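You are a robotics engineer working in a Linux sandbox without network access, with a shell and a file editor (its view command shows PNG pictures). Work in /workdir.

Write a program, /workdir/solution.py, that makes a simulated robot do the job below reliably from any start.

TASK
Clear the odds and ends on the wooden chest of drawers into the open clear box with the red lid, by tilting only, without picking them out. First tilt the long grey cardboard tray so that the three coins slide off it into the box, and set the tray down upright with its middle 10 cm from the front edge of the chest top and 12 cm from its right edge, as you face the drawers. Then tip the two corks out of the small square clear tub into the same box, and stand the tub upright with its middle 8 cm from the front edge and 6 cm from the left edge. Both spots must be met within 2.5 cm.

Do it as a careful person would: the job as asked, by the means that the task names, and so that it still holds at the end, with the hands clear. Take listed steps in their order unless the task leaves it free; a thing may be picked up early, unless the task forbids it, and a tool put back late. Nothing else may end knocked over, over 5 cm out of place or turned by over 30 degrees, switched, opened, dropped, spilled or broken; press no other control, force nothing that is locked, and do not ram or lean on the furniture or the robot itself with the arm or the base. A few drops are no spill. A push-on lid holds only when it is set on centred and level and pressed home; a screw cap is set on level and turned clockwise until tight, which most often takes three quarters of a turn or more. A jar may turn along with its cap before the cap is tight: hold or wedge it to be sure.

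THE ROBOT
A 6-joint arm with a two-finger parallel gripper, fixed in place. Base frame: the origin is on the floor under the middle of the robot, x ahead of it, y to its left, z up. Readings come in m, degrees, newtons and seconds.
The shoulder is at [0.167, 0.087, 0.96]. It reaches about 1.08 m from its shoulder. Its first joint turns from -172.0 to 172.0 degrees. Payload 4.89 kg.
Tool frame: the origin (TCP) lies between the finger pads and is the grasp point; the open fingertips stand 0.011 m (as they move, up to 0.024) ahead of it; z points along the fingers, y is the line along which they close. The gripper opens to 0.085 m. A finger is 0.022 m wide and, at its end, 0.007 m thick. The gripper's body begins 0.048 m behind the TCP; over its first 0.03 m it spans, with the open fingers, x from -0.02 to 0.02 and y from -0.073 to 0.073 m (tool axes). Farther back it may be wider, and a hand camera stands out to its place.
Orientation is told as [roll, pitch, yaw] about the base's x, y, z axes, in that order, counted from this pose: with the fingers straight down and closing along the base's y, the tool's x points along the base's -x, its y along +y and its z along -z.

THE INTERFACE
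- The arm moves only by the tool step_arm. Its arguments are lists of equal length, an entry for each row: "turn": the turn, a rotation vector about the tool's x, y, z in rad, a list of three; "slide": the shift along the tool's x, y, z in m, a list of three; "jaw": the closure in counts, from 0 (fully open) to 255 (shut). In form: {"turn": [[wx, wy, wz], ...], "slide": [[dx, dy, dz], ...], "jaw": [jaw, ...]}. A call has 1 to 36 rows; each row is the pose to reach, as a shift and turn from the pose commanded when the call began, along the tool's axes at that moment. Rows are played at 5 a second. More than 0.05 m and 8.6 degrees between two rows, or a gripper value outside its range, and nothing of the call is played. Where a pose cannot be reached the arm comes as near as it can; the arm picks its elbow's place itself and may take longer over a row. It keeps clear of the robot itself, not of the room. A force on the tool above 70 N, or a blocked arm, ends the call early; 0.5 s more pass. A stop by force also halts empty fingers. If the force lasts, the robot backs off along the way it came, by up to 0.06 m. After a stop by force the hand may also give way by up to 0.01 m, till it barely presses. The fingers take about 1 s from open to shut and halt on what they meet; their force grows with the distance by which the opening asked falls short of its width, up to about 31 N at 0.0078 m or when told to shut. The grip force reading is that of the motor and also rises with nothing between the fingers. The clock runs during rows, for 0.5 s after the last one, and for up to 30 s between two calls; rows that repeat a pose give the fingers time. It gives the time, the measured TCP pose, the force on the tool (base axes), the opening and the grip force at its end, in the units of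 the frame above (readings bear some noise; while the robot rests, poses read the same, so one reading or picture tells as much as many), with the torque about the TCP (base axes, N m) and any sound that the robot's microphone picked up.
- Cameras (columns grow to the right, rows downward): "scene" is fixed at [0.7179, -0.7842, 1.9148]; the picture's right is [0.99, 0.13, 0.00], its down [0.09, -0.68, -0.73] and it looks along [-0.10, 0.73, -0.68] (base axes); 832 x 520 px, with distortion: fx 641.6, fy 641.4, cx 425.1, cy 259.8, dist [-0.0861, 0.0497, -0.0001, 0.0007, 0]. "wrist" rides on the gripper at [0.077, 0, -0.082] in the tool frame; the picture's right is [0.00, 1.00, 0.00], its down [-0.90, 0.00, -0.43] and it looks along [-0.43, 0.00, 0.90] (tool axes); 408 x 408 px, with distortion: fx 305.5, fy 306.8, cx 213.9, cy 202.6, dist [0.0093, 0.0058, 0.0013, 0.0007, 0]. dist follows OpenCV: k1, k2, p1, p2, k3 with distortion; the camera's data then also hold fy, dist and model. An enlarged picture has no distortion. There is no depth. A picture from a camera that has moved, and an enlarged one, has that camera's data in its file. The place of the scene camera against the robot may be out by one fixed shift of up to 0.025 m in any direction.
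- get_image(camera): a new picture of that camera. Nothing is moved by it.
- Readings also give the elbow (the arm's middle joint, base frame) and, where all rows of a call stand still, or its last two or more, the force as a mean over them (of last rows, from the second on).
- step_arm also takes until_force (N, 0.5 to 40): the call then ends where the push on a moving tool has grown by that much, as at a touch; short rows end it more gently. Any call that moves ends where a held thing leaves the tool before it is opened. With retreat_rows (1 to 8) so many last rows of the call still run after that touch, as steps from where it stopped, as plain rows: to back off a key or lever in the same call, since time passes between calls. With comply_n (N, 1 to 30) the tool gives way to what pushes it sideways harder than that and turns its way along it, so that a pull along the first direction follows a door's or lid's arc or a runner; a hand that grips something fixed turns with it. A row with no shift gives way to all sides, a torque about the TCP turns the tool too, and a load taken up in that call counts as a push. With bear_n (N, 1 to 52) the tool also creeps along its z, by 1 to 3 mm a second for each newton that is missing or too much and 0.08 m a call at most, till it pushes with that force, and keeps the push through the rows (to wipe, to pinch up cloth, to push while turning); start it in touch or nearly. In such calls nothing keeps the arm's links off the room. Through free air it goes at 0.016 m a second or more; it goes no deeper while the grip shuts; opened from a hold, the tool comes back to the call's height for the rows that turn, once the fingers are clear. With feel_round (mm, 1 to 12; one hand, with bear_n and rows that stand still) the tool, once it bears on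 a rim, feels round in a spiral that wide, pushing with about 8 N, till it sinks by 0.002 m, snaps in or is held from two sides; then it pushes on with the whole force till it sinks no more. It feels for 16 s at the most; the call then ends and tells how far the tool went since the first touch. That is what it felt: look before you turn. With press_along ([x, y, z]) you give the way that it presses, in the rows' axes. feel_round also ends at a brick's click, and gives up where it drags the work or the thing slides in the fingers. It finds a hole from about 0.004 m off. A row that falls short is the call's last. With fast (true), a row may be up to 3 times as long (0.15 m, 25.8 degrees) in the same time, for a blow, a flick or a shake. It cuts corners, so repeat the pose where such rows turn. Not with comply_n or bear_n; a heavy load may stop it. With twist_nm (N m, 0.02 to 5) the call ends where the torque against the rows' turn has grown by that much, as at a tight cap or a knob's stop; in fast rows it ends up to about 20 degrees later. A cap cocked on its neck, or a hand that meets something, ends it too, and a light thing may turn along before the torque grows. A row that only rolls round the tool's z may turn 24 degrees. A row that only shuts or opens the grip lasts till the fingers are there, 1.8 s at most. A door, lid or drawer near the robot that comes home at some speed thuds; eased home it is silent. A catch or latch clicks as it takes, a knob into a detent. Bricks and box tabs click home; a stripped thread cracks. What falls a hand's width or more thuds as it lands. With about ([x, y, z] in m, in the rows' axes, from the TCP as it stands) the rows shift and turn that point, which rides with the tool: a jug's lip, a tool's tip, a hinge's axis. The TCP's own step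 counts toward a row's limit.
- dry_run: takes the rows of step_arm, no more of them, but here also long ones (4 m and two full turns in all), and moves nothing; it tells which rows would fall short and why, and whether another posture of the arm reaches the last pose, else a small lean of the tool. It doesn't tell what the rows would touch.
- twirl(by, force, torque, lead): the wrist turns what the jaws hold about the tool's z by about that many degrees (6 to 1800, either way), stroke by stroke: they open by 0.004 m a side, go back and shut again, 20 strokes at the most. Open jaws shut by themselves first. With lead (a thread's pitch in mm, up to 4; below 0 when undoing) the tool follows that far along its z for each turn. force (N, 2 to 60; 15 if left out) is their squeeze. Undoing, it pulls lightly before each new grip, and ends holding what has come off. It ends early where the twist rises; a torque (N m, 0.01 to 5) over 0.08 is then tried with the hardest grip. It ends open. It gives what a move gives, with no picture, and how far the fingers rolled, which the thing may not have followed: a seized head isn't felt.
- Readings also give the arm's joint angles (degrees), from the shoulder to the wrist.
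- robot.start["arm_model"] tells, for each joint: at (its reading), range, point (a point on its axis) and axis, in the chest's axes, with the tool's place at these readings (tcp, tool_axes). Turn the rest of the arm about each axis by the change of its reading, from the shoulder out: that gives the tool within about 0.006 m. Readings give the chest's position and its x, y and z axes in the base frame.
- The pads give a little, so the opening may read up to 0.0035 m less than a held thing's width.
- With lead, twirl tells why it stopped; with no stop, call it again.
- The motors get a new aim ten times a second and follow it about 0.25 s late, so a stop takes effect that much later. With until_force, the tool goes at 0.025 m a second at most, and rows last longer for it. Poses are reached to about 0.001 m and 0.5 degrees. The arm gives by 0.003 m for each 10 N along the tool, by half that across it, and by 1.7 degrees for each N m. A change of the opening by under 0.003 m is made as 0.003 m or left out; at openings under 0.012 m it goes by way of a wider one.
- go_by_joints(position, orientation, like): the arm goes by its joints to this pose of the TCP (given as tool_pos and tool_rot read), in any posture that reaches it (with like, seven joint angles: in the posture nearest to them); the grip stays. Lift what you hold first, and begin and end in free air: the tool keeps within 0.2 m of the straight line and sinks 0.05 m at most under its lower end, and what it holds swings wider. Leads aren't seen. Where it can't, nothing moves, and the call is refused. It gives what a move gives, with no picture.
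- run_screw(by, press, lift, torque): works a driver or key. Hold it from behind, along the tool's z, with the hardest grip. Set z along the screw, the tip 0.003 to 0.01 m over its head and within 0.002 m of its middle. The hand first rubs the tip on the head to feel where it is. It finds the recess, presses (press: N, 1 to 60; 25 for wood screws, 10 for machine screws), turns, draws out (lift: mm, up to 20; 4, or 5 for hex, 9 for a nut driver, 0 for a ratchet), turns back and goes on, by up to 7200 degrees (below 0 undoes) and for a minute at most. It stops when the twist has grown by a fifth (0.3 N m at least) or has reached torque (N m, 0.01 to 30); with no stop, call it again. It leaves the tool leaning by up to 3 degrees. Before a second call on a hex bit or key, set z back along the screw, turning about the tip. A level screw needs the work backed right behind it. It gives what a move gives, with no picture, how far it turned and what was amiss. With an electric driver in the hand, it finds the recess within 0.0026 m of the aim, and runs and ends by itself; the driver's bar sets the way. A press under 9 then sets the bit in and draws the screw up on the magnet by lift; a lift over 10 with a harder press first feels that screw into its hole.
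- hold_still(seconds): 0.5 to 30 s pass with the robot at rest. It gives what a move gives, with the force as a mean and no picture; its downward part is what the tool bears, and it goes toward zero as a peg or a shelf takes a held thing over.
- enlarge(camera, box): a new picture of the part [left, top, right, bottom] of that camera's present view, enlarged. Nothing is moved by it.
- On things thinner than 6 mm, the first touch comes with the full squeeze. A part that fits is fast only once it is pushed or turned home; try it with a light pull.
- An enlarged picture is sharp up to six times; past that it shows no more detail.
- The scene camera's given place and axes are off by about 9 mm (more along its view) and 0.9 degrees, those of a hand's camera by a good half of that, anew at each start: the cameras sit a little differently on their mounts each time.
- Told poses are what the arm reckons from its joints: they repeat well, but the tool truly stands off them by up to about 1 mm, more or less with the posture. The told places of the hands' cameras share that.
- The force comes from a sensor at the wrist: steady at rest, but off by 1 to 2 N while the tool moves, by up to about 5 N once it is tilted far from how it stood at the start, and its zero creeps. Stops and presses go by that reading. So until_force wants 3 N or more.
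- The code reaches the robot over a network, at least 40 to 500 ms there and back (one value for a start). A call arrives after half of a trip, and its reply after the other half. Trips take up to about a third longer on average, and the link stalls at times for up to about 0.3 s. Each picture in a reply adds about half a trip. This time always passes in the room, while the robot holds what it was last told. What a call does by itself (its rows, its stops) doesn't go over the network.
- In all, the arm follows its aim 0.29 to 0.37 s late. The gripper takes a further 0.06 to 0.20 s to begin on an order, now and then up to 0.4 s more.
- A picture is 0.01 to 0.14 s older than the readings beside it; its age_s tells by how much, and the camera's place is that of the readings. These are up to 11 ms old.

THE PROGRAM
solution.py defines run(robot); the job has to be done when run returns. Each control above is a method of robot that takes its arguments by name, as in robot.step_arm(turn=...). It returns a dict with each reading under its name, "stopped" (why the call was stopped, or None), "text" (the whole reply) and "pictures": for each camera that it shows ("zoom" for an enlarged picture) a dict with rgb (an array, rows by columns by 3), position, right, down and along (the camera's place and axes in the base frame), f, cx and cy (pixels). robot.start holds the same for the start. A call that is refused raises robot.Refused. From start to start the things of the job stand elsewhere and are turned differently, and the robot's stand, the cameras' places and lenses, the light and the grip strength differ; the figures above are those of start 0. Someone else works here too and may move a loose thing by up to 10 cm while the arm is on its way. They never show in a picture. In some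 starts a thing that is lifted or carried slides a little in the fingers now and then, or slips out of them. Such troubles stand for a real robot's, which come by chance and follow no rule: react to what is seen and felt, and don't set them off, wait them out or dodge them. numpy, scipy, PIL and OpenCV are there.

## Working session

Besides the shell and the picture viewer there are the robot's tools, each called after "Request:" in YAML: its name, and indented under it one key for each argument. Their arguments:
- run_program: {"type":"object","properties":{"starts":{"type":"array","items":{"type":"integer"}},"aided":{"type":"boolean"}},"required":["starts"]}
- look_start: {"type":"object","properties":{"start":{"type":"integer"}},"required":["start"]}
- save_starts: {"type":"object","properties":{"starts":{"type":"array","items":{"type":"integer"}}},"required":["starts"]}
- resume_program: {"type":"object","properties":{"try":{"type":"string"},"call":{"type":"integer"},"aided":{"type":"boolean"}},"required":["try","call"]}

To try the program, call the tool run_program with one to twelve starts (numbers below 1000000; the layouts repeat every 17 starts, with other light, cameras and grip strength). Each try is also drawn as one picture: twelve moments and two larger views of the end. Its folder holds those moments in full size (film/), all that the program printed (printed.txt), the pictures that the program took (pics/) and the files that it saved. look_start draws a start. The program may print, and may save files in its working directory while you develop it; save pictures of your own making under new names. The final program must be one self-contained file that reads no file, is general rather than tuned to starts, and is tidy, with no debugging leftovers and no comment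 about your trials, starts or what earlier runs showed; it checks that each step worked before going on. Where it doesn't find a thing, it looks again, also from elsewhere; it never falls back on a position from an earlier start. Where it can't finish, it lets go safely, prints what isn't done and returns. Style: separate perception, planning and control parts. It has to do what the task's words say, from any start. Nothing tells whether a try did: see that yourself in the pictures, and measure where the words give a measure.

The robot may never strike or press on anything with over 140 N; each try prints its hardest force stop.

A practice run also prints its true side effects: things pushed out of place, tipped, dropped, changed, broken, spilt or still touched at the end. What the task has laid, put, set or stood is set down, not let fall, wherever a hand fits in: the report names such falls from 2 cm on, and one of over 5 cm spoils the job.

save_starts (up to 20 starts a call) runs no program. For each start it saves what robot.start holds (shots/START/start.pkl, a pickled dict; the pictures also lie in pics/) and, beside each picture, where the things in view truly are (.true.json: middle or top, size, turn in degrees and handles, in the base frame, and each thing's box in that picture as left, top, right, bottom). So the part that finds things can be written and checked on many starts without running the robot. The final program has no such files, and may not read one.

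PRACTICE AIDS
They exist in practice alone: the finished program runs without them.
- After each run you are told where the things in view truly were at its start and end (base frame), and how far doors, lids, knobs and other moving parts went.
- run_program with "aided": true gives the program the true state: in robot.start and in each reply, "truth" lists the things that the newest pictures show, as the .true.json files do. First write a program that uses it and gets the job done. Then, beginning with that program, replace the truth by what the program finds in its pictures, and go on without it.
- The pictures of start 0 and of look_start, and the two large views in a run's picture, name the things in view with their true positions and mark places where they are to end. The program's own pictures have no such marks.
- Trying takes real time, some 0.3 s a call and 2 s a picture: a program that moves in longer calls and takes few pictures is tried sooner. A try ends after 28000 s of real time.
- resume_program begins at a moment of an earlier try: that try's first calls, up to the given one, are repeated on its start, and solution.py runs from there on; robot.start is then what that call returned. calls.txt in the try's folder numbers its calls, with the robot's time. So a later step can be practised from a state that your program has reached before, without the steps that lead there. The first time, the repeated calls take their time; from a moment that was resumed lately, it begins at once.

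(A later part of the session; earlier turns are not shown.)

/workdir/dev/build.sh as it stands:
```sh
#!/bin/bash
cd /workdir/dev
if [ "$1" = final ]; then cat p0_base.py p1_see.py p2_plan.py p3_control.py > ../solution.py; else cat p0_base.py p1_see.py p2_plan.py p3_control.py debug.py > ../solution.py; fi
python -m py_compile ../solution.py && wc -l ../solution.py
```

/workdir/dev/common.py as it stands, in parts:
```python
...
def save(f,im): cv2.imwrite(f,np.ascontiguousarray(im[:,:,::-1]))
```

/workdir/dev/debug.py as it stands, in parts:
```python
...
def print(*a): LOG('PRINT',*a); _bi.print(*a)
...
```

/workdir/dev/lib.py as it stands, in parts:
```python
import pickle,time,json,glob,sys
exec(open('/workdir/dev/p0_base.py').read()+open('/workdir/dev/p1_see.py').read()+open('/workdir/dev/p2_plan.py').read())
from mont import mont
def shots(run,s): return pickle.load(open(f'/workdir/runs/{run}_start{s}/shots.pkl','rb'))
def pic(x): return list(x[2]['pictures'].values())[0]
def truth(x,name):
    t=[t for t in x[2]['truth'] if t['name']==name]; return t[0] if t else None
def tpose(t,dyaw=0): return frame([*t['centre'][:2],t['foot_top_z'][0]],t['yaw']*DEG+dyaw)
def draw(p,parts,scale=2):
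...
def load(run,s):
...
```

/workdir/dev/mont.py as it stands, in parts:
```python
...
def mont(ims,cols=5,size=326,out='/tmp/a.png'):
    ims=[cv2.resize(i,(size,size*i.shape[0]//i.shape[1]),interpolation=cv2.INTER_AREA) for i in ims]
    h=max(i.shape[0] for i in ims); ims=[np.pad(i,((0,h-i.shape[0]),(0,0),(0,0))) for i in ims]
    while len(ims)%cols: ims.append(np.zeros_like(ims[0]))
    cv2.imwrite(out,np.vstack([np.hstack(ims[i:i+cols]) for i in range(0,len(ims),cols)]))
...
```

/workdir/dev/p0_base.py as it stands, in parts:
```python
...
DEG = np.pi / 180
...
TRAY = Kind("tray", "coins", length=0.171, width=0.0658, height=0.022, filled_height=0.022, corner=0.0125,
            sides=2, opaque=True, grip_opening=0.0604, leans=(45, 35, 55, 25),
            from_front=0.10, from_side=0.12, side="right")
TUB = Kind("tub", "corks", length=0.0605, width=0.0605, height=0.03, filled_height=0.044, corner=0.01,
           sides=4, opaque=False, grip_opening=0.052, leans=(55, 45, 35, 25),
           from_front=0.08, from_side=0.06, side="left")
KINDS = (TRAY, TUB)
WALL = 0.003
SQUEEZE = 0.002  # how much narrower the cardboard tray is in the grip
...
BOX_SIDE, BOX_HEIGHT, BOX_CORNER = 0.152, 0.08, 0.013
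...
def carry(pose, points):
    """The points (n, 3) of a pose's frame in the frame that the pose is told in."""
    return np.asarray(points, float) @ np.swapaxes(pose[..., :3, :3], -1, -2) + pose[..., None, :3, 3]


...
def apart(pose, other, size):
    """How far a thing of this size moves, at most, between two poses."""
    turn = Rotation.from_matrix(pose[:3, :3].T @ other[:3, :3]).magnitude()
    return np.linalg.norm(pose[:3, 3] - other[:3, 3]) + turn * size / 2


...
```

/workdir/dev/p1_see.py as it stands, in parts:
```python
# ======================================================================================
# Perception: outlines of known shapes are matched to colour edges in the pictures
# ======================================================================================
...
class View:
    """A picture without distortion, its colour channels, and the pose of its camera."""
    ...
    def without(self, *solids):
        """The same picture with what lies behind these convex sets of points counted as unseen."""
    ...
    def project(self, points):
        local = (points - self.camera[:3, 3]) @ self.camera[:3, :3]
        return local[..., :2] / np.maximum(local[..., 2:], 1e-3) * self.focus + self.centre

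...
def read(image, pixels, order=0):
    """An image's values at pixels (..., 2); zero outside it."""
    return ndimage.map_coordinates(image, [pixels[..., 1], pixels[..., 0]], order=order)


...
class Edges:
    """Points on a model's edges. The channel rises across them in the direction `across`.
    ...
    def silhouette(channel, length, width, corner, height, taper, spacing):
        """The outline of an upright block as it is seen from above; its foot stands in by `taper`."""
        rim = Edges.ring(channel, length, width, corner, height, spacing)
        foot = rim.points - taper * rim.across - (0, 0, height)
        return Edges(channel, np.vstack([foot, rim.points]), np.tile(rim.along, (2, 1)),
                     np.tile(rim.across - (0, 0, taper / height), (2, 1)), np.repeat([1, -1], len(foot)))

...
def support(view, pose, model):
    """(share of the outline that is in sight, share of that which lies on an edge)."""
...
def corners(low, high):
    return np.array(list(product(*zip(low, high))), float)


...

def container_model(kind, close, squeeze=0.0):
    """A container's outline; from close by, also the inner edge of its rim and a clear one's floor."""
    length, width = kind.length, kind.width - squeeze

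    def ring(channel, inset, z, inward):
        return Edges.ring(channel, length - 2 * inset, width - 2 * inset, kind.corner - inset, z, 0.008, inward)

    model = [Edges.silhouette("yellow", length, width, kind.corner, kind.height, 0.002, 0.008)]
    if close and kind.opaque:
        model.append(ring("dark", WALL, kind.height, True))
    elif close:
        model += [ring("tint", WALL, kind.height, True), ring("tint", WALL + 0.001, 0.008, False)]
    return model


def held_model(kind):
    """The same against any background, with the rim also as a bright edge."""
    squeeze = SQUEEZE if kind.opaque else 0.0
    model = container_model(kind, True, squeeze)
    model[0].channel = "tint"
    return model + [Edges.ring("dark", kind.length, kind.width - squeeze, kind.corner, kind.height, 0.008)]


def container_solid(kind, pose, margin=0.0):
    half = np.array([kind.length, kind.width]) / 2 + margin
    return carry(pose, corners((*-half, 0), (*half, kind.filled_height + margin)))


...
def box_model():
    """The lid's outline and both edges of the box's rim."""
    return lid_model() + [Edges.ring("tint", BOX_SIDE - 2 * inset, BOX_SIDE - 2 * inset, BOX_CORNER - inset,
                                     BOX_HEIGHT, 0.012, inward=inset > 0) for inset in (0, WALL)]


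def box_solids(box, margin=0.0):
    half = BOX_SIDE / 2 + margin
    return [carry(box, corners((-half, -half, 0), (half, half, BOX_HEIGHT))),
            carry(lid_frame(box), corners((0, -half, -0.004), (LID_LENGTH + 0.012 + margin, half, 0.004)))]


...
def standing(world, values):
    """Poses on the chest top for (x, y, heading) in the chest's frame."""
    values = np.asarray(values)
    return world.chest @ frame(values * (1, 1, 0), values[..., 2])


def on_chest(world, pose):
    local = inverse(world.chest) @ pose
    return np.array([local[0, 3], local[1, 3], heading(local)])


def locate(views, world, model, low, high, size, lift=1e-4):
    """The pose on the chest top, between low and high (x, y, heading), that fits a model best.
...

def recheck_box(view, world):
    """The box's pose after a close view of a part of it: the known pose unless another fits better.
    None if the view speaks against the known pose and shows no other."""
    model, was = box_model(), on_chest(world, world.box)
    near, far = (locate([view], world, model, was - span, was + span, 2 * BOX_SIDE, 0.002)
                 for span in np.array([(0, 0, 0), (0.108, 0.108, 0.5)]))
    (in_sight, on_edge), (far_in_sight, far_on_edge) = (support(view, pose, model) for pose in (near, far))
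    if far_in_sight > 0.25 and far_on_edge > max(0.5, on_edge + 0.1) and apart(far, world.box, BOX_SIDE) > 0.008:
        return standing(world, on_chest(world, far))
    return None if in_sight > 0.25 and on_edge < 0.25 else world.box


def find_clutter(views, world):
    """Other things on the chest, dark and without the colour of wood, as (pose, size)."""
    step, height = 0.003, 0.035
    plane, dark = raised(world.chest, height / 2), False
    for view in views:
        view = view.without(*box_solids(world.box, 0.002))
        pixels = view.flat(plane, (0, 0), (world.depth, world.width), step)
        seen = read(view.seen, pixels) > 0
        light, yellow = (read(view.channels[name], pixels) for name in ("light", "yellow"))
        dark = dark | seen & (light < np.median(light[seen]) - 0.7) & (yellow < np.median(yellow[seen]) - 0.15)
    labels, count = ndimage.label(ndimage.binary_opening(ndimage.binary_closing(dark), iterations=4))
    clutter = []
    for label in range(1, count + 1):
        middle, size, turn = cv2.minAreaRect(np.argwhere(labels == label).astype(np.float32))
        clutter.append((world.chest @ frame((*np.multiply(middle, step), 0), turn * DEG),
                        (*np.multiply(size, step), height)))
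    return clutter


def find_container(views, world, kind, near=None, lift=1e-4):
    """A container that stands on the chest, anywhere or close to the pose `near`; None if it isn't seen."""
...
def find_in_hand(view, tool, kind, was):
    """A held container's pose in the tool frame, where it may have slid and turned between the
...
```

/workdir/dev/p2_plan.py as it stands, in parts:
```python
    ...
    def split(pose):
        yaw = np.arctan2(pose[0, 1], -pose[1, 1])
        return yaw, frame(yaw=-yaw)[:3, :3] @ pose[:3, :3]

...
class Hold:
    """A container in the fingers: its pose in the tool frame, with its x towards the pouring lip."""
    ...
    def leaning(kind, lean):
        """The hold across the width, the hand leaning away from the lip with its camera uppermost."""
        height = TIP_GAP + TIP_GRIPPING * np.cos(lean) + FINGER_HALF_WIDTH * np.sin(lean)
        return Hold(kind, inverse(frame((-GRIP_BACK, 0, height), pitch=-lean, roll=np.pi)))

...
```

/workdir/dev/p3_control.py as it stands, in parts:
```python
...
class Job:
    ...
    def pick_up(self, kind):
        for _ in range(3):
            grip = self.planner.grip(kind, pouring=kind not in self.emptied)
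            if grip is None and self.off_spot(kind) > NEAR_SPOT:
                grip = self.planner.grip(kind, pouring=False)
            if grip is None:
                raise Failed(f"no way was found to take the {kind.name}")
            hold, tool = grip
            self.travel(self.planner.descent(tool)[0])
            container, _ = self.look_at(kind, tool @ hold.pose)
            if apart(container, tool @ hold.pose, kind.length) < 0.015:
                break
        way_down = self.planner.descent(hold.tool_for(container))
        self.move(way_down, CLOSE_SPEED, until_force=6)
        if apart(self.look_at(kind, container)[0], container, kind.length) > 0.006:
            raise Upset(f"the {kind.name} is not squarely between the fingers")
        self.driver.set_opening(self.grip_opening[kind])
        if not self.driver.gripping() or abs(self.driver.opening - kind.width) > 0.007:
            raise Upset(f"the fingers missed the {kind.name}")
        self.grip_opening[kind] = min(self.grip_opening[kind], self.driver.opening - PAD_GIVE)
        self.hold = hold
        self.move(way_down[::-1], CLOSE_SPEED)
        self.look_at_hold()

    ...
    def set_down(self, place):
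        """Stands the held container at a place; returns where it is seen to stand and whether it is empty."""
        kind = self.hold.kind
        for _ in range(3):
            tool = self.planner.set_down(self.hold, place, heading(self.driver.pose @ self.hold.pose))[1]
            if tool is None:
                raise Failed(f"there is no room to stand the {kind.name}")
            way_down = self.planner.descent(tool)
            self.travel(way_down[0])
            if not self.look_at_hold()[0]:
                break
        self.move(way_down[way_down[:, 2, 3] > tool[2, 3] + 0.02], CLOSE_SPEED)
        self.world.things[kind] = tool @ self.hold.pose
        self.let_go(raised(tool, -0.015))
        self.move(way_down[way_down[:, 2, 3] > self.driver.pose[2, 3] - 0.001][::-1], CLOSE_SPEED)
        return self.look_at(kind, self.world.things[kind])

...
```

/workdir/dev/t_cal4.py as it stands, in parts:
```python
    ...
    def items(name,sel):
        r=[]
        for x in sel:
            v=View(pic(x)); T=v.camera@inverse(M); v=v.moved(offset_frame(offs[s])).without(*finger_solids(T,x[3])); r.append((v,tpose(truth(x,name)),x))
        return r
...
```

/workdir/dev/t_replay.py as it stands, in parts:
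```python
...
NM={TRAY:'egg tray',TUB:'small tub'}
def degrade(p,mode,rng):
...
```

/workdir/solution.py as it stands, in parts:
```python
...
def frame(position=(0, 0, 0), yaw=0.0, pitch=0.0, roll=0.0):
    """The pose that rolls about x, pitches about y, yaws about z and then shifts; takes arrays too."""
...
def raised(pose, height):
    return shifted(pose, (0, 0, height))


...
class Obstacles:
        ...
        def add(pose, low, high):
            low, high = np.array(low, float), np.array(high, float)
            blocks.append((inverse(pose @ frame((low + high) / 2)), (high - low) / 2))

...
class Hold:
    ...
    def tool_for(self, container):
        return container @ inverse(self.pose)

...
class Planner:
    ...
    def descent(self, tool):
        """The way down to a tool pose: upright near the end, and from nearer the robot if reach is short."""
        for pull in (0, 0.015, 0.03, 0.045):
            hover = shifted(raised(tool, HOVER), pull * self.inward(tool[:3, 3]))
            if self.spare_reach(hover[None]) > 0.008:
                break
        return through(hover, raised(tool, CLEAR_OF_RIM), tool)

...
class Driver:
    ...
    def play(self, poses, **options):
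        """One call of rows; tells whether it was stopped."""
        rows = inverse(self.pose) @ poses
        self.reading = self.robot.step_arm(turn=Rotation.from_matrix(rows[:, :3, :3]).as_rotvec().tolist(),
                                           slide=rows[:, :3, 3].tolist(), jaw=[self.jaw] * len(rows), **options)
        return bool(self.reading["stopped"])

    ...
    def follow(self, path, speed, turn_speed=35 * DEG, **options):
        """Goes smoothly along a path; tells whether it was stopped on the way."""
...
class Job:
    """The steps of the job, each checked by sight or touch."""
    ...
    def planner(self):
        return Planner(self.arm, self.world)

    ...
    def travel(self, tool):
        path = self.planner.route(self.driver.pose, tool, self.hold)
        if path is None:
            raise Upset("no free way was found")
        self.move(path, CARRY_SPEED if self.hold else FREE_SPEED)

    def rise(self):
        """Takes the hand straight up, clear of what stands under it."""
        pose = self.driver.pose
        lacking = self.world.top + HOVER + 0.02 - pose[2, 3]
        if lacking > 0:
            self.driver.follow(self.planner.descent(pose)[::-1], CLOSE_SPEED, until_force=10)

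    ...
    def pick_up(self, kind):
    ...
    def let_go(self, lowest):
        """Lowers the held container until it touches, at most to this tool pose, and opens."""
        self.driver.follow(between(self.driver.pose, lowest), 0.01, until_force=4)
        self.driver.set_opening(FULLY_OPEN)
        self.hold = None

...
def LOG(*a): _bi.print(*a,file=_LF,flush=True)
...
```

```bash
cd /workdir/dev; cat > t_a.py <<'E'
from lib import *
from t_replay import NM
np.set_printoptions(precision=3,suppress=True,linewidth=220)
ims=[]
for run,s in(('013',32),('012',19),('012',26),('012',27)):
    sh,w,view=load(run,s)
    for i in [i for i,x in enumerate(sh) if x[0].startswith('look_down')][::2]:
        vs=[view(i)[0],view(i+1)[0]]; w.things={}; w.clutter=find_clutter(vs,w)
        for k in KINDS:
            t=tpose(truth(sh[i],NM[k]) or truth(sh[i+1],NM[k])); p=find_container(vs,w,k); w.things[k]=p
            if np.linalg.norm((p-t)[:2,3])>.008:
                print(s,i,k.name,(p-t)[:3,3]); m=container_model(k,False)
                for j in(0,1):
                    c=vs[j].project(t[:3,3]).astype(int)*6; im=draw(pic(sh[i+j]),[(vs[j],p,m)],6); 
                    y=cv2.cvtColor(cv2.resize(np.clip(vs[j].channels['yellow']*250,0,255).astype(np.uint8),None,fx=6,fy=6),8)
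                    for q in(im,y): ims.append(cv2.getRectSubPix(q,(440,440),tuple(map(float,c))))
mont(ims,8,230)
E
OMP_NUM_THREADS=1 python t_a.py
```

```text
32 17 tub [ 0.001 -0.012 -0.001]
19 17 tub [ 0.001 -0.016 -0.002]
26 18 tub [ 0.001 -0.016  0.   ]
27 17 tub [ 0.001 -0.012 -0.   ]
```

View /tmp/a.png

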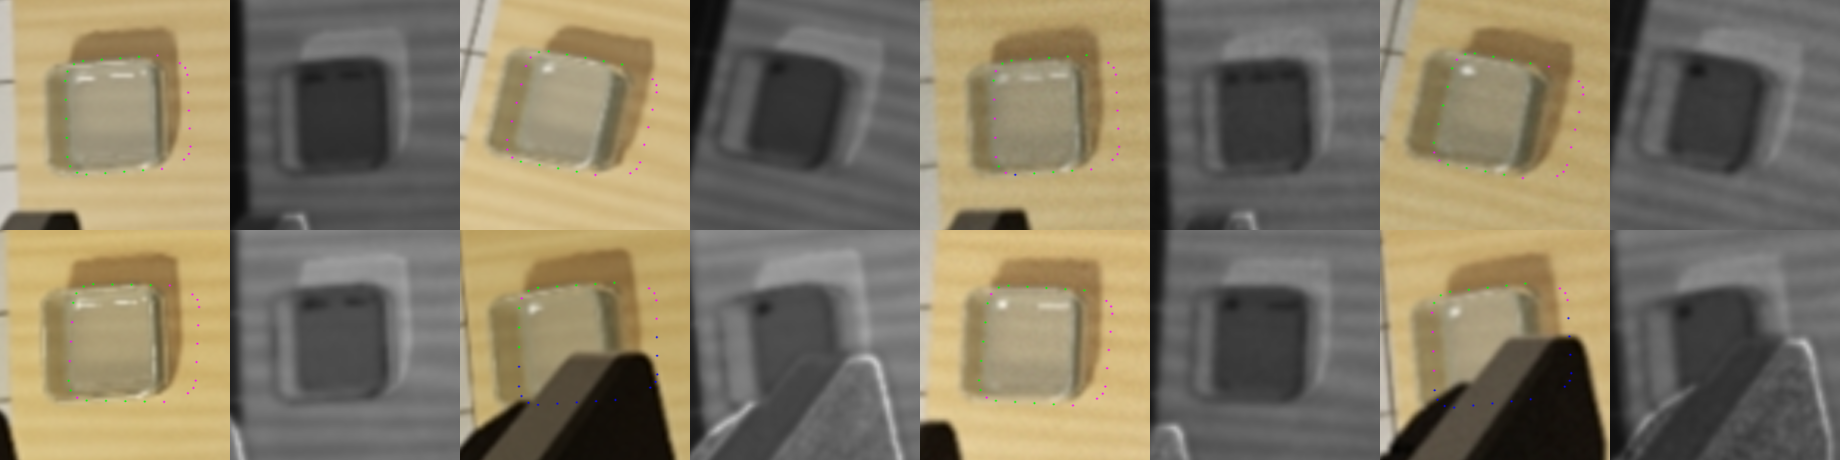

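```bash
cd /workdir/dev; cat > t_b.py <<'E'
from lib import *
import lib
from t_replay import degrade,NM
import multiprocessing as mp,os
np.set_printoptions(precision=2,suppress=True,linewidth=220)
RUNS=[tuple(os.path.basename(d).split('_start')) for d in sorted(glob.glob('/workdir/runs/01[123]*'))]
k=TUB
def ring(ch,inset,z,inward=False): return Edges.ring(ch,k.length-2*inset,k.width-2*inset,k.corner-inset,z,.008,inward)
def sil(ch): return Edges.silhouette(ch,k.length,k.width,k.corner,k.height,.002,.008)
MODELS={'y':[sil('yellow')],'y+ft8':[sil('yellow'),ring('tint',.004,.008)],'y+fy4':[sil('yellow'),ring('yellow',.003,.004)],'t+fy4':[sil('tint'),ring('yellow',.003,.004)]}
def one(a):
    run,s,mode=a; rng=np.random.default_rng(0)
    sh,w,view0=load(run,s)
    def view(i):
        v,T=view0(i); d=View(degrade(pic(sh[i]),mode,rng)); d.camera=v.camera; d.seen=v.seen; return d
    idx=[i for i,x in enumerate(sh) if x[0].startswith('look_down')][:4:2]; rows=[]
    for n,i in enumerate(idx):
        vs=[view(i),view(i+1)]; w.things={}; w.clutter=find_clutter(vs,w)
        hid=box_solids(w.box,0.002)+[carry(pose, corners((-x / 2, -y / 2, 0), (x / 2, y / 2, z))) for pose, (x, y, z) in w.clutter]
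        hid.append(container_solid(TRAY,tpose(truth(sh[i],NM[TRAY]) or truth(sh[i+1],NM[TRAY])),.002))
        t=tpose(truth(sh[i],NM[k]) or truth(sh[i+1],NM[k])); vv=[v.without(*hid) for v in vs]
        for j,model in enumerate(MODELS.values()):
            p=locate(vv,w,model,(0.01, 0.01, 0), (w.depth, w.width, 2*np.pi/k.sides),k.length)
            rows.append((j,n,np.linalg.norm((p-t)[:2,3])*1e3,max([0]+[b for a,b in(support(v,p,model) for v in vv) if a>.45])))
    return rows
if __name__=='__main__':
  with mp.Pool(2) as pool:
    for m in 'none','blur':
        R=np.concatenate(pool.map(one,[(*r,m) for r in RUNS]))
        for j,name in enumerate(MODELS):
            print(m,name,*[(np.sort(R[(R[:,0]==j)&(R[:,1]==n)][:,2])[-3:],np.sort(R[(R[:,0]==j)&(R[:,1]==n)][:,3])[:3]) for n in(0,1)])
E
time OMP_NUM_THREADS=1 python t_b.py
```

```text
none y (array([3.38, 3.82, 4.45]), array([0.86, 0.93, 0.93])) (array([11.73, 12.35, 15.68]), array([0.57, 0.59, 0.61]))
none y+ft8 (array([3.46, 3.77, 4.59]), array([0.71, 0.73, 0.75])) (array([3.8 , 4.04, 4.3 ]), array([0.7 , 0.7 , 0.71]))
none y+fy4 (array([3.6 , 3.73, 4.36]), array([0.77, 0.79, 0.79])) (array([4.28, 4.55, 4.73]), array([0.73, 0.75, 0.75]))
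none t+fy4 (array([3.31, 3.84, 4.44]), array([0.79, 0.8 , 0.8 ])) (array([4.5 , 4.55, 4.69]), array([0.81, 0.82, 0.82]))
blur y (array([4.42, 4.49, 5.14]), array([0.71, 0.71, 0.75])) (array([12.56, 15.25, 16.53]), array([0.59, 0.61, 0.61]))
blur y+ft8 (array([4.41, 4.82, 4.94]), array([0.61, 0.64, 0.64])) (array([3.63, 3.9 , 4.1 ]), array([0.64, 0.64, 0.66]))
blur y+fy4 (array([4.17, 4.52, 4.85]), array([0.59, 0.59, 0.62])) (array([4.64, 4.82, 5.12]), array([0.62, 0.65, 0.66]))
blur t+fy4 (array([3.95, 3.96, 4.78]), array([0.71, 0.71, 0.71])) (array([4.9 , 5.03, 5.2 ]), array([0.75, 0.76, 0.79]))
real	3m30.082s
user	5m43.568s
sys	0m30.273s
```

```bash
cd /workdir/dev; python - <<'E'
s=open('p1_see.py').read()
old=s[s.index("def container_model"):s.index("def container_solid")]
new='''def container_model(kind, close, squeeze=0.0):
    """A container's outline and a clear one's floor; from close by, also the inner edge of the rim."""
    length, width = kind.length, kind.width - squeeze

    def outline(channel):
        return Edges.silhouette(channel, length, width, kind.corner, kind.height, 0.002, 0.008)

    def ring(channel, inset, z, inward=False):
        return Edges.ring(channel, length - 2 * inset, width - 2 * inset, kind.corner - inset, z, 0.008, inward)

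    if kind.opaque:
        return [outline("yellow"), ring("dark", WALL, kind.height, True)] if close else [outline("yellow")]
    if close:
        return [outline("yellow"), ring("tint", WALL, kind.height, True), ring("tint", WALL + 0.001, 0.008)]
    return [outline("tint"), ring("yellow", WALL, 0.004)]


def held_model(kind):
    """The close model against any background, with the rim also as a bright edge."""
    squeeze = SQUEEZE if kind.opaque else 0.0
    model = container_model(kind, True, squeeze)
    model[0].channel = "tint"
    return model + [Edges.ring("dark", kind.length, kind.width - squeeze, kind.corner, kind.height, 0.008)]


'''
s=s.replace(old,new)
open('p1_see.py','w').write(s)
E
cat > t_a.py <<'E'
from lib import *
from t_replay import NM
np.set_printoptions(precision=3,suppress=True,linewidth=220)
sh,w,view=load('013',40); i=15
v,T=view(i); vv=view(i,False)[0]
h=find_in_hand(vv,T,TUB,Hold.leaning(TUB,55*DEG).pose); v=v.without(container_solid(TUB,T@h,.003))
model, was = box_model(), on_chest(w, w.box)
near, far = (locate([v], w, model, was - span, was + span, 2 * BOX_SIDE, 0.002) for span in np.array([(0, 0, 0), (0.108, 0.108, 0.5)]))
print(sh[i][0],on_chest(w,near),on_chest(w,far),support(v,near,model),support(v,far,model))
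mont([draw(pic(sh[i]),[(v,near,model)]),draw(pic(sh[i]),[(v,far,model)])],2,600)
E
OMP_NUM_THREADS=1 python t_a.py
```

```text
look_at_hold/set_down [ 0.161  0.29  -0.071] [ 0.163  0.399 -0.306] (np.float64(0.0), np.float64(0.0)) (np.float64(0.2638888888888889), np.float64(0.5263157894736842))
```

View /tmp/a.png

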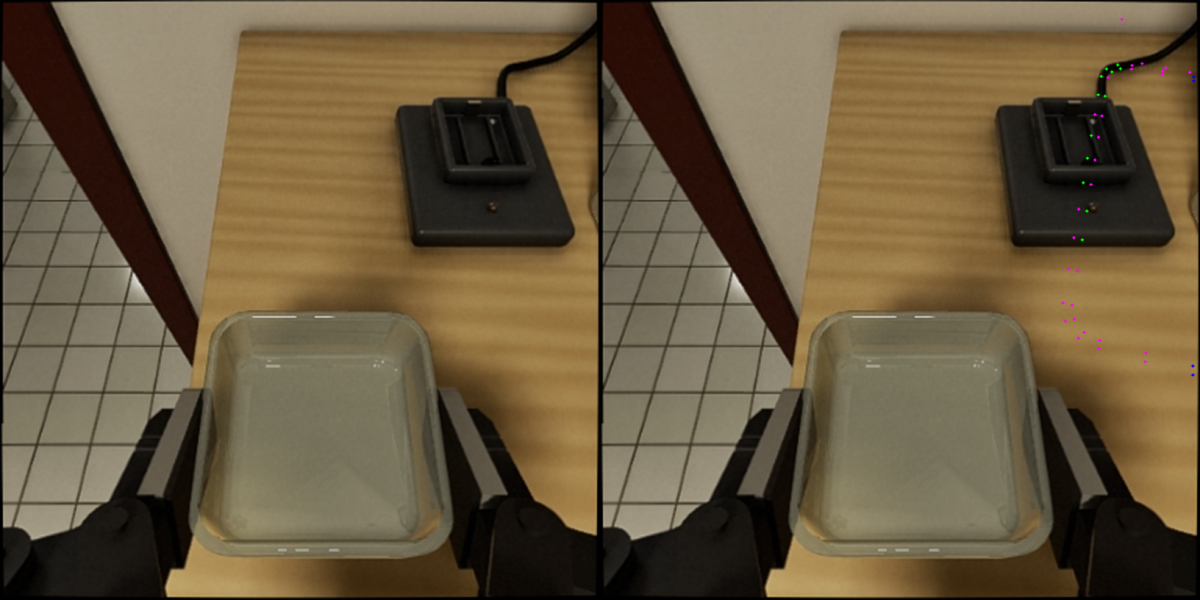

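```bash
cd /workdir/dev; cat > t_rebox.py <<'E'
from lib import *
from t_replay import NM
import multiprocessing as mp,os
np.set_printoptions(precision=2,suppress=True,linewidth=220)
RUNS=[tuple(os.path.basename(d).split('_start')) for d in sorted(glob.glob('/workdir/runs/01[123]*'))]
def one(a):
    run,s=a; sh,w,view=load(run,s); rng=np.random.default_rng(int(s)); rows=[]; box=w.box; model=box_model()
    for i,x in enumerate(sh):
        if not x[0].startswith('look_at_hold'): continue
        kind=TRAY if x[3]>.0615 else TUB; v,T=view(i)
        h=find_in_hand(view(i,False)[0],T,kind,Hold.leaning(kind,kind.leans[0]*DEG).pose)
        if h is None: continue
        v=v.without(container_solid(kind,T@h,.003))
        for moved in(0,1):
            a_=rng.uniform(0,6.28); r=rng.uniform(.02,.1)*moved
            was=on_chest(w,box)+(r*np.cos(a_),r*np.sin(a_),moved*rng.uniform(-.3,.3))
            near, far = (locate([v], w, model, was - span, was + span, 2 * BOX_SIDE, 0.002) for span in np.array([(0, 0, 0), (0.108, 0.108, 0.5)]))
            rows.append((int(s),i,kind is TUB,['pick_up','pour','set_down'].index(x[0].split('/')[1]),moved,r,*support(v,near,model),*support(v,far,model),apart(far,box,.15),apart(near,box,.15)))
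    return rows
if __name__=='__main__':
    with mp.Pool(2) as pool: R=np.concatenate(pool.map(one,RUNS,1))
    np.save('/tmp/rebox.npy',R)
E
time OMP_NUM_THREADS=1 python t_rebox.py
cat > t_rebox2.py <<'E'
import numpy as np
np.set_printoptions(precision=2,suppress=True,linewidth=220)
R=np.load('/tmp/rebox.npy')
for k in(0,1):
  for ph in range(3):
    a=R[(R[:,2]==k)&(R[:,3]==ph)&(R[:,4]==0)]; b=R[(R[:,2]==k)&(R[:,3]==ph)]; m=b[b[:,4]==1]
    good=b[b[:,10]<.01]; bad=b[b[:,10]>=.02]; q=lambda v:np.percentile(v,[0,10,50,90,100]) if len(v) else None
    print('tub' if k else 'tray',['pick','pour','set'][ph],'sight',q(a[:,6]),'edge',q(a[:,7]),'| moved: near edge',q(m[m[:,6]>.2][:,7]))
    print('     far ok',len(good),q(good[:,9]),'far wrong',len(bad),q(bad[bad[:,8]>.25][:,9]),'of',len(b))
E
python t_rebox2.py
```

```text
tray pick sight [0.15 0.15 0.19 0.21 0.23] edge [0.77 0.82 0.86 0.92 0.93] | moved: near edge [0.03 0.06 0.16 0.39 0.52]
     far ok 67 [0.68 0.82 0.86 0.92 0.93] far wrong 0 None of 68
tray pour sight [0.55 0.6  0.66 0.67 0.69] edge [0.77 0.84 0.89 0.91 0.95] | moved: near edge [0.05 0.1  0.24 0.57 0.66]
     far ok 142 [0.77 0.84 0.89 0.91 0.95] far wrong 0 None of 142
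tray set sight [0.08 0.13 0.17 0.18 0.2 ] edge [0.58 0.62 0.69 0.76 0.79] | moved: near edge [0.04 0.07 0.2  0.4  0.47]
     far ok 10 [0.58 0.61 0.71 0.75 0.76] far wrong 67 [0.12 0.17 0.34 0.46 0.53] of 78
tub pick sight [0.   0.12 0.17 0.2  0.23] edge [0.   0.48 0.52 0.6  0.62] | moved: near edge [0.12 0.17 0.24 0.35 0.41]
     far ok 6 [0.46 0.52 0.6  0.62 0.64] far wrong 64 [0.16 0.2  0.3  0.41 0.49] of 70
tub pour sight [0.38 0.45 0.53 0.58 0.6 ] edge [0.57 0.66 0.7  0.74 0.81] | moved: near edge [0.03 0.1  0.22 0.35 0.73]
     far ok 138 [0.57 0.66 0.7  0.74 0.81] far wrong 0 None of 138
tub set sight [0. 0. 0. 0. 0.] edge [0. 0. 0. 0. 0.] | moved: near edge [0.26 0.26 0.26 0.26 0.26]
     far ok 0 None far wrong 72 [0.19 0.22 0.33 0.45 0.53] of 72
real	5m18.988s
user	9m44.027s
sys	0m34.702s
```

```bash
cd /workdir/dev; cat > t_rebox2.py <<'E'
import numpy as np
np.set_printoptions(precision=2,suppress=True,linewidth=220)
R=np.load('/tmp/rebox.npy')
u=R[R[:,4]==0]; print('unmoved',np.sort(u[u[:,6]>.12][:,7])[:8])
bad=R[R[:,10]>=.02]; print('wrong far with near in sight', bad[bad[:,6]>.12][np.argsort(-bad[bad[:,6]>.12][:,9])][:6,6:10])
print('wrong far sight>.35',np.sort(bad[bad[:,8]>.35][:,9])[-5:])
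def decide(r):
    s,e,fs,fe=r[6:10]
    if s<.12: return 'keep'
    if fs>.35 and fe>max(.55,e+.1) : return 'far' if r[10]<.02 else 'WRONG'
    return 'none' if e<.25 else 'keep'
from collections import Counter
for mv in(0,1):
  for k in(0,1):
    for ph in range(3):
      b=R[(R[:,2]==k)&(R[:,3]==ph)&(R[:,4]==mv)]; print(mv,k,ph,dict(Counter(map(decide,b))),[round(r[5],3) for r in b if decide(r)=='keep'] if mv and ph==1 else '')
E
python t_rebox2.py
```

```text
unmoved [0.46 0.48 0.48 0.48 0.5  0.5  0.5  0.5 ]
wrong far with near in sight [[0.12 0.67 0.47 0.53]
 [0.15 0.77 0.35 0.52]
 [0.15 0.67 0.33 0.5 ]
 [0.15 0.76 0.33 0.5 ]
 [0.17 0.5  0.3  0.49]
 [0.26 0.38 0.29 0.48]]
wrong far sight>.35 [0.46 0.46 0.46 0.48 0.53]
0 0 0 {'keep': 34} 
0 0 1 {'keep': 71} 
0 0 2 {'keep': 39} 
0 1 0 {'keep': 35} 
0 1 1 {'keep': 69} 
0 1 2 {'keep': 36} 
1 0 0 {'none': 13, 'keep': 21} 
1 0 1 {'far': 70, 'keep': 1} [np.float64(0.085)]
1 0 2 {'keep': 28, 'none': 11} 
1 1 0 {'keep': 24, 'none': 11} 
1 1 1 {'far': 66, 'keep': 3} [np.float64(0.021), np.float64(0.099), np.float64(0.075)]
1 1 2 {'keep': 34, 'none': 2} 
```

```bash
cd /workdir/dev; python - <<'E'
s=open('p1_see.py').read()
old=s[s.index("def recheck_box"):s.index("def find_clutter")]
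new='''def recheck_box(view, world):
    """The box's pose after a close view: the known pose unless it is in sight and another fits better.
    None if the view speaks against the known pose and shows no other."""
    model, was = box_model(), on_chest(world, world.box)

    def fit(span):
        pose = locate([view], world, model, was - span, was + span, 2 * BOX_SIDE, 0.002)
        return (standing(world, on_chest(world, pose)), *support(view, pose, model))

    _, in_sight, on_edge = fit(0)
    if in_sight < 0.12:
        return world.box
    other, other_in_sight, other_on_edge = fit((0.108, 0.108, 0.5))
    if other_in_sight > 0.33 and other_on_edge > max(0.55, on_edge + 0.1) and apart(other, world.box, BOX_SIDE) > 0.008:
        return other
    return world.box if on_edge > (0.4 if in_sight > 0.3 else 0.25) else None


'''
s=s.replace(old,new)
open('p1_see.py','w').write(s)
E
cat > scen.py <<'E'

# ---------------- scenarios
SC=__SC__
_work,_clear,_look=Job.work,Job.clear,Job.look_at_hold
def _scn(job): return SC.get(round(float(job.driver.robot.start['pictures']['scene']['f']),1),'')
def _relocate(job,kind,x,y,h):
    import copy as _c
    keep=_c.deepcopy(job.world); home=job.driver.pose; job.emptied.add(kind); job.pick_up(kind); job.emptied.discard(kind)
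    tool=job.hold.tool_for(standing(job.world,(x,y,h*DEG))); d=job.planner.descent(tool); job.travel(d[0]); job.move(d[d[:,2,3]>tool[2,3]+.02],.06)
    job.world.things[kind]=tool@job.hold.pose; job.let_go(raised(tool,-.015)); job.rise(); job.travel(home); job.world=keep; LOG('PRINT --- scrambled')
def _drop(job):
    j=job.driver.jaw; job.driver.jaw=0; job.driver.play(np.array([job.driver.pose]*3)); job.driver.jaw=j; job.driver.play(np.array([job.driver.pose]*3)); LOG('PRINT --- dropped')
_done=set()
def clear(job,kind):
    for n,s in enumerate(_scn(job)):
        if s[0]=='move' and s[1]==kind.name and n not in _done: _done.add(n); _relocate(job,kind,*s[2:])
        if s[0]=='box' and s[1]==kind.name and n not in _done: _done.add(n); job.world.box=job.world.box@frame((s[2],s[3],0),s[4]*DEG)
    return _clear(job,kind)
_move=Job.move
def move(job,path,speed,*a,**k):
    import sys
    for n,s in enumerate(_scn(job)):
        if s[0]=='drop' and job.hold and s[1]==job.hold.kind.name and n not in _done and s[2] in(sys._getframe(1).f_code.co_name+'/'+sys._getframe(2).f_code.co_name):
            _done.add(n); path=path[:max(2,int(len(path)*s[3]))]; job.driver.follow(path,speed); _drop(job); path=path[-1:]
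    return _move(job,path,speed,*a,**k)
Job.clear,Job.move=clear,move
E
cat > mk_scen.py <<'E'
from lib import *
import subprocess
S=eval(sys.argv[1]); M={}
for s,sc in S.items():
    d=sorted(glob.glob(f'/workdir/runs/01*_start{s}/shots.pkl'))[0]; M[round(float(pickle.load(open(d,'rb'))[2]['pictures']['scene']['f']),1)]=sc
assert len(M)==len(S)
subprocess.run('./build.sh'); open('../solution.py','a').write(open('scen.py').read().replace('__SC__',repr(M)))
E
python mk_scen.py "{17:[('move','tray',.16,.1,115),('move','tub',.12,.53,30)], 21:[('box','tray',-.05,-.06,10),('box','tub',.04,-.06,-12)], 19:[('drop','tray','pick_up/',.6),('drop','tub','pick_up/',1)], 24:[('drop','tray','travel/pour',.35),('drop','tub','travel/set_down',.8)], 22:[('drop','tub','travel/pour',1)]}"
```

```text
1392 ../solution.py
```

Request:
run_program:
  starts: [17,21,19,24,22]
  aided: true

```text
start 17: the program ran to its end; ended at 51 s after 18 calls; force stops 0; side effects: none; picture: runs/014_start17/film.png
truly, at the start (base frame, m): egg tray middle [0.93, 0.01, 0.896], turned -90.0 degrees; leftovers box middle [0.85, 0.21, 0.925], turned -90.0 degrees; coin middle [0.93, -0.025, 0.89], turned -90.0 degrees; coin middle [0.93, 0.01, 0.89], turned -90.0 degrees; coin middle [0.93, 0.045, 0.89], turned -90.0 degrees; hall chest top top [0.78, 0.21, 0.885], turned -90.0 degrees; small tub middle [0.76, 0.38, 0.9], turned -90.0 degrees; cork middle [0.773, 0.38, 0.909], turned -90.0 degrees; cork middle [0.747, 0.38, 0.909], turned -90.0 degrees
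truly, at the end (base frame, m): egg tray middle [0.84, 0.01, 0.896], turned -65.0 degrees; leftovers box middle [0.85, 0.21, 0.925], turned -90.0 degrees; coin middle [0.855, -0.021, 0.89], turned -65.0 degrees; coin middle [0.84, 0.01, 0.89], turned -65.0 degrees; coin middle [0.825, 0.042, 0.89], turned -65.0 degrees; hall chest top top [0.78, 0.21, 0.885], turned -90.0 degrees; small tub middle [0.76, 0.38, 0.9], turned -90.0 degrees; cork middle [0.773, 0.38, 0.909], turned -90.0 degrees; cork middle [0.747, 0.38, 0.909], turned -90.0 degrees; fuse board cover middle [1.016, 0.205, 1.42], turned to 0.0 degrees (shut 0.0, open 110.0); sockets breaker middle [1.039, 0.16, 1.426], turned to 60.0 degrees (shut 0.0, open 60.0); cooker breaker middle [1.039, 0.26, 1.426], turned to 60.0 degrees (shut 0.0, open 60.0); leftovers box lid middle [0.958, 0.21, 1.036], turned to 115.0 degrees (shut 0.0, open 115.0); battery charger plug middle [1.09, 0.26, 1.185], turned -90.0 degrees
truly, parts that move: fuse board cover turns from 0 (shut) to 110 (open) degrees: 0 at the start, 0 to 0 on the way, 0 at the end; cooker breaker turns from 0 (shut) to 60 (open) degrees: 60 at the start, 60 to 60 on the way, 60 at the end; sockets breaker turns from 0 (shut) to 60 (open) degrees: 60 at the start, 60 to 60 on the way, 60 at the end; leftovers box lid turns from 0 (shut) to 115 (open) degrees: 115 at the start, 115 to 115 on the way, 115 at the end; hall chest top drawer slides from 0 (shut) to 290 (open) mm: 0 at the start, 0 to 0 on the way, 0 at the end; hall chest second drawer slides from 0 (shut) to 290 (open) mm: 0 at the start, 0 to 0 on the way, 0 at the end
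Stopping: no way was found to take the tray.
Not done: tipping the coins out of the tray; standing the tray on its spot; tipping the corks out of the tub; standing the tub on its spot.

start 21: the program ran to its end; ended at 10 s after 5 calls; force stops 0; side effects: none; picture: runs/014_start21/film.png
truly, at the start (base frame, m): egg tray middle [0.88, 0.01, 0.896], turned -90.0 degrees; leftovers box middle [0.8, 0.21, 0.925], turned -90.0 degrees; coin middle [0.88, -0.025, 0.89], turned -90.0 degrees; coin middle [0.88, 0.01, 0.89], turned -90.0 degrees; coin middle [0.88, 0.045, 0.89], turned -90.0 degrees; hall chest top top [0.73, 0.21, 0.885], turned -90.0 degrees; small tub middle [0.71, 0.38, 0.9], turned -90.0 degrees; cork middle [0.723, 0.38, 0.909], turned -90.0 degrees; cork middle [0.697, 0.38, 0.909], turned -90.0 degrees
truly, at the end (base frame, m): egg tray middle [0.88, 0.01, 0.896], turned -90.0 degrees; leftovers box middle [0.8, 0.21, 0.925], turned -90.0 degrees; coin middle [0.88, -0.025, 0.89], turned -90.0 degrees; coin middle [0.88, 0.01, 0.89], turned -90.0 degrees; coin middle [0.88, 0.045, 0.89], turned -90.0 degrees; hall chest top top [0.73, 0.21, 0.885], turned -90.0 degrees; small tub middle [0.71, 0.38, 0.9], turned -90.0 degrees; cork middle [0.723, 0.38, 0.909], turned -90.0 degrees; cork middle [0.697, 0.38, 0.909], turned -90.0 degrees; fuse board cover middle [0.966, 0.205, 1.42], turned to 0.0 degrees (shut 0.0, open 110.0); sockets breaker middle [0.989, 0.16, 1.426], turned to 60.0 degrees (shut 0.0, open 60.0); cooker breaker middle [0.989, 0.26, 1.426], turned to 60.0 degrees (shut 0.0, open 60.0); leftovers box lid middle [0.908, 0.21, 1.036], turned to 115.0 degrees (shut 0.0, open 115.0); battery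 charger plug middle [1.04, 0.26, 1.185], turned -90.0 degrees
truly, parts that move: fuse board cover turns from 0 (shut) to 110 (open) degrees: 0 at the start, 0 to 0 on the way, 0 at the end; cooker breaker turns from 0 (shut) to 60 (open) degrees: 60 at the start, 60 to 60 on the way, 60 at the end; sockets breaker turns from 0 (shut) to 60 (open) degrees: 60 at the start, 60 to 60 on the way, 60 at the end; leftovers box lid turns from 0 (shut) to 115 (open) degrees: 115 at the start, 115 to 115 on the way, 115 at the end
Stopping: no way was found to take the tray.
Not done: tipping the coins out of the tray; standing the tray on its spot; tipping the corks out of the tub; standing the tub on its spot.

start 19: the program ran to its end; ended at 339 s after 96 calls; force stops 0; side effects: none; picture: runs/014_start19/film.png
truly, at the start (base frame, m): egg tray middle [0.88, -0.04, 0.896], turned -90.0 degrees; leftovers box middle [0.8, 0.16, 0.925], turned -90.0 degrees; coin middle [0.88, -0.075, 0.89], turned -90.0 degrees; coin middle [0.88, -0.04, 0.89], turned -90.0 degrees; coin middle [0.88, -0.005, 0.89], turned -90.0 degrees; hall chest top top [0.73, 0.16, 0.885], turned -90.0 degrees; small tub middle [0.71, 0.33, 0.9], turned -90.0 degrees; cork middle [0.723, 0.33, 0.909], turned -90.0 degrees; cork middle [0.697, 0.33, 0.909], turned -90.0 degrees
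truly, at the end (base frame, m): egg tray middle [0.732, -0.019, 0.896], turned -90.0 degrees; leftovers box middle [0.8, 0.16, 0.925], turned -90.0 degrees; coin middle [0.777, 0.144, 0.89], turned -95.0 degrees; coin middle [0.762, 0.191, 0.89], turned 49.0 degrees; coin middle [0.788, 0.143, 0.892], turned -119.0 degrees; hall chest top top [0.73, 0.16, 0.885], turned -90.0 degrees; small tub middle [0.712, 0.399, 0.9], turned -75.0 degrees; cork middle [0.84, 0.113, 0.899], turned 153.0 degrees; cork middle [0.81, 0.108, 0.899], turned -1.0 degrees; fuse board cover middle [0.966, 0.155, 1.42], turned to 0.0 degrees (shut 0.0, open 110.0); cooker breaker middle [0.989, 0.21, 1.426], turned to 60.0 degrees (shut 0.0, open 60.0); leftovers box lid middle [0.908, 0.16, 1.036], turned to 115.0 degrees (shut 0.0, open 115.0); battery charger plug middle [1.04, 0.21, 1.185], turned -90.0 degrees
truly, parts that move: fuse board cover turns from 0 (shut) to 110 (open) degrees: 0 at the start, 0 to 0 on the way, 0 at the end; cooker breaker turns from 0 (shut) to 60 (open) degrees: 60 at the start, 60 to 60 on the way, 60 at the end; leftovers box lid turns from 0 (shut) to 115 (open) degrees: 115 at the start, 115 to 115 on the way, 115 at the end; hall chest top drawer slides from 0 (shut) to 290 (open) mm: 0 at the start, 0 to 0 on the way, 0 at the end; hall chest second drawer slides from 0 (shut) to 290 (open) mm: 0 at the start, 0 to 0 on the way, 0 at the end; hall light switch slides from 0 (shut) to 3 (open) mm: -0 at the start, -0 to -0 on the way, -0 at the end; sprung minus contact slides from 0 (shut) to 3 (open) mm: -0 at the start, -0 to -0 on the way, -0 at the end
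Note: the tray slipped out of the fingers; looking again.
Note: the tub slipped out of the fingers; looking again.
Done.

start 24: the program ran to its end; ended at 294 s after 97 calls; force stops 0; side effects: none; picture: runs/014_start24/film.png
truly, at the start (base frame, m): egg tray middle [0.88, 0.01, 0.896], turned -90.0 degrees; leftovers box middle [0.8, 0.21, 0.925], turned -90.0 degrees; coin middle [0.88, -0.025, 0.89], turned -90.0 degrees; coin middle [0.88, 0.01, 0.89], turned -90.0 degrees; coin middle [0.88, 0.045, 0.89], turned -90.0 degrees; hall chest top top [0.73, 0.21, 0.885], turned -90.0 degrees; small tub middle [0.71, 0.38, 0.9], turned -90.0 degrees; cork middle [0.723, 0.38, 0.909], turned -90.0 degrees; cork middle [0.697, 0.38, 0.909], turned -90.0 degrees
truly, at the end (base frame, m): egg tray middle [0.731, 0.029, 0.896], turned -90.0 degrees; leftovers box middle [0.8, 0.21, 0.925], turned -90.0 degrees; coin middle [0.751, 0.192, 0.89], turned -43.0 degrees; coin middle [0.758, 0.251, 0.89], turned -147.0 degrees; coin middle [0.851, 0.202, 0.89], turned 174.0 degrees; hall chest top top [0.73, 0.21, 0.885], turned -90.0 degrees; small tub middle [0.713, 0.447, 0.9], turned -90.0 degrees; cork middle [0.793, 0.191, 0.909], turned -136.0 degrees; cork middle [0.83, 0.251, 0.899], turned 144.0 degrees; fuse board cover middle [0.966, 0.205, 1.42], turned to 0.0 degrees (shut 0.0, open 110.0); sockets breaker middle [0.989, 0.16, 1.426], turned to 60.0 degrees (shut 0.0, open 60.0); cooker breaker middle [0.989, 0.26, 1.426], turned to 60.0 degrees (shut 0.0, open 60.0); leftovers box lid middle [0.908, 0.21, 1.036], turned to 115.0 degrees (shut 0.0, open 115.0); battery charger plug middle [1.04, 0.26, 1.185], turned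 -90.0 degrees
truly, parts that move: fuse board cover turns from 0 (shut) to 110 (open) degrees: 0 at the start, 0 to 0 on the way, 0 at the end; cooker breaker turns from 0 (shut) to 60 (open) degrees: 60 at the start, 60 to 60 on the way, 60 at the end; sockets breaker turns from 0 (shut) to 60 (open) degrees: 60 at the start, 60 to 60 on the way, 60 at the end; leftovers box lid turns from 0 (shut) to 115 (open) degrees: 115 at the start, 115 to 115 on the way, 115 at the end; hall chest top drawer slides from 0 (shut) to 290 (open) mm: 0 at the start, 0 to 0 on the way, 0 at the end; hall chest second drawer slides from 0 (shut) to 290 (open) mm: 0 at the start, 0 to 0 on the way, 0 at the end; hall light switch slides from 0 (shut) to 3 (open) mm: -0 at the start, -0 to -0 on the way, -0 at the end; sprung minus contact slides from 0 (shut) to 3 (open) mm: -0 at the start, -0 to -0 on the way, -0 at the end
Note: the tray slipped out of the fingers; looking again.
Note: the tub slipped out of the fingers; looking again.
Done.

start 22: the program ran to its end; ended at 214 s after 61 calls; force stops 0; side effects: small tub tipped; small tub was dropped, not set down; picture: runs/014_start22/film.png
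truly, at the start (base frame, m): egg tray middle [0.88, -0.04, 0.896], turned -90.0 degrees; leftovers box middle [0.8, 0.16, 0.925], turned -90.0 degrees; coin middle [0.88, -0.075, 0.89], turned -90.0 degrees; coin middle [0.88, -0.04, 0.89], turned -90.0 degrees; coin middle [0.88, -0.005, 0.89], turned -90.0 degrees; hall chest top top [0.73, 0.16, 0.885], turned -90.0 degrees; small tub middle [0.71, 0.33, 0.9], turned -90.0 degrees; cork middle [0.723, 0.33, 0.909], turned -90.0 degrees; cork middle [0.697, 0.33, 0.909], turned -90.0 degrees
truly, at the end (base frame, m): egg tray middle [0.731, -0.02, 0.896], turned -90.0 degrees; leftovers box middle [0.8, 0.16, 0.925], turned -90.0 degrees; coin middle [0.792, 0.146, 0.89], turned 176.0 degrees; coin middle [0.778, 0.216, 0.89], turned -82.0 degrees; coin middle [0.79, 0.161, 0.892], turned 167.0 degrees; hall chest top top [0.73, 0.16, 0.885], turned -90.0 degrees; small tub middle [0.786, 0.188, 0.915], turned -53.0 degrees; cork middle [0.787, 0.192, 0.899], turned 77.0 degrees; cork middle [0.83, 0.192, 0.899], turned 62.0 degrees; leftovers box lid middle [0.908, 0.16, 1.036], turned to 115.0 degrees (shut 0.0, open 115.0); battery charger plug middle [1.04, 0.21, 1.185], turned -90.0 degrees; fuse board cover middle [0.966, 0.155, 1.42], turned to 0.0 degrees (shut 0.0, open 110.0); sprung minus contact middle [0.877, 0.3, 0.91], slid to -0.0 (shut 0.0, open 0.003); battery charger cord middle [1.013, 0.212, 0.983]; sockets breaker middle [0.989, 0.11, 1.426], turned to 60.0 degrees (shut 0.0, open 60.0); battery charger middle [0.89, 0.3, 0.899], turned -90.0 degrees
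truly, parts that move: fuse board cover turns from 0 (shut) to 110 (open) degrees: 0 at the start, 0 to 0 on the way, 0 at the end; sockets breaker turns from 0 (shut) to 60 (open) degrees: 60 at the start, 60 to 60 on the way, 60 at the end; leftovers box lid turns from 0 (shut) to 115 (open) degrees: 115 at the start, 115 to 115 on the way, 115 at the end; hall chest top drawer slides from 0 (shut) to 290 (open) mm: 0 at the start, 0 to 0 on the way, 0 at the end; hall chest second drawer slides from 0 (shut) to 290 (open) mm: 0 at the start, 0 to 0 on the way, 0 at the end; hall light switch slides from 0 (shut) to 3 (open) mm: -0 at the start, -0 to -0 on the way, -0 at the end; sprung minus contact slides from 0 (shut) to 3 (open) mm: -0 at the start, -0 to -0 on the way, -0 at the end
Note: the tub slipped out of the fingers; looking again.
Stopping: the box or a container was not found standing on the chest.
Not done: tipping the corks out of the tub; standing the tub on its spot.
```

```bash
cd /workdir/dev; sed -i 's/raise Failed(f"no way was found to take/raise Upset(f"no way was found to take/; s/raise Failed(f"there is no room to stand/raise Upset(f"there is no room to stand/' p3_control.py
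sed -i 's/keep=_c.deepcopy(job.world);/keep=_c.copy(job.world); keep.things=dict(keep.things);/' scen.py
python mk_scen.py "{17:[('move','tray',.16,.1,115),('move','tub',.12,.53,30)], 21:[('box','tray',-.06,.03,10),('box','tub',.04,-.03,-12)], 25:[('move','tray',.19,.11,10),('move','tub',.05,.44,-20)]}"
```

```text
1392 ../solution.py
```

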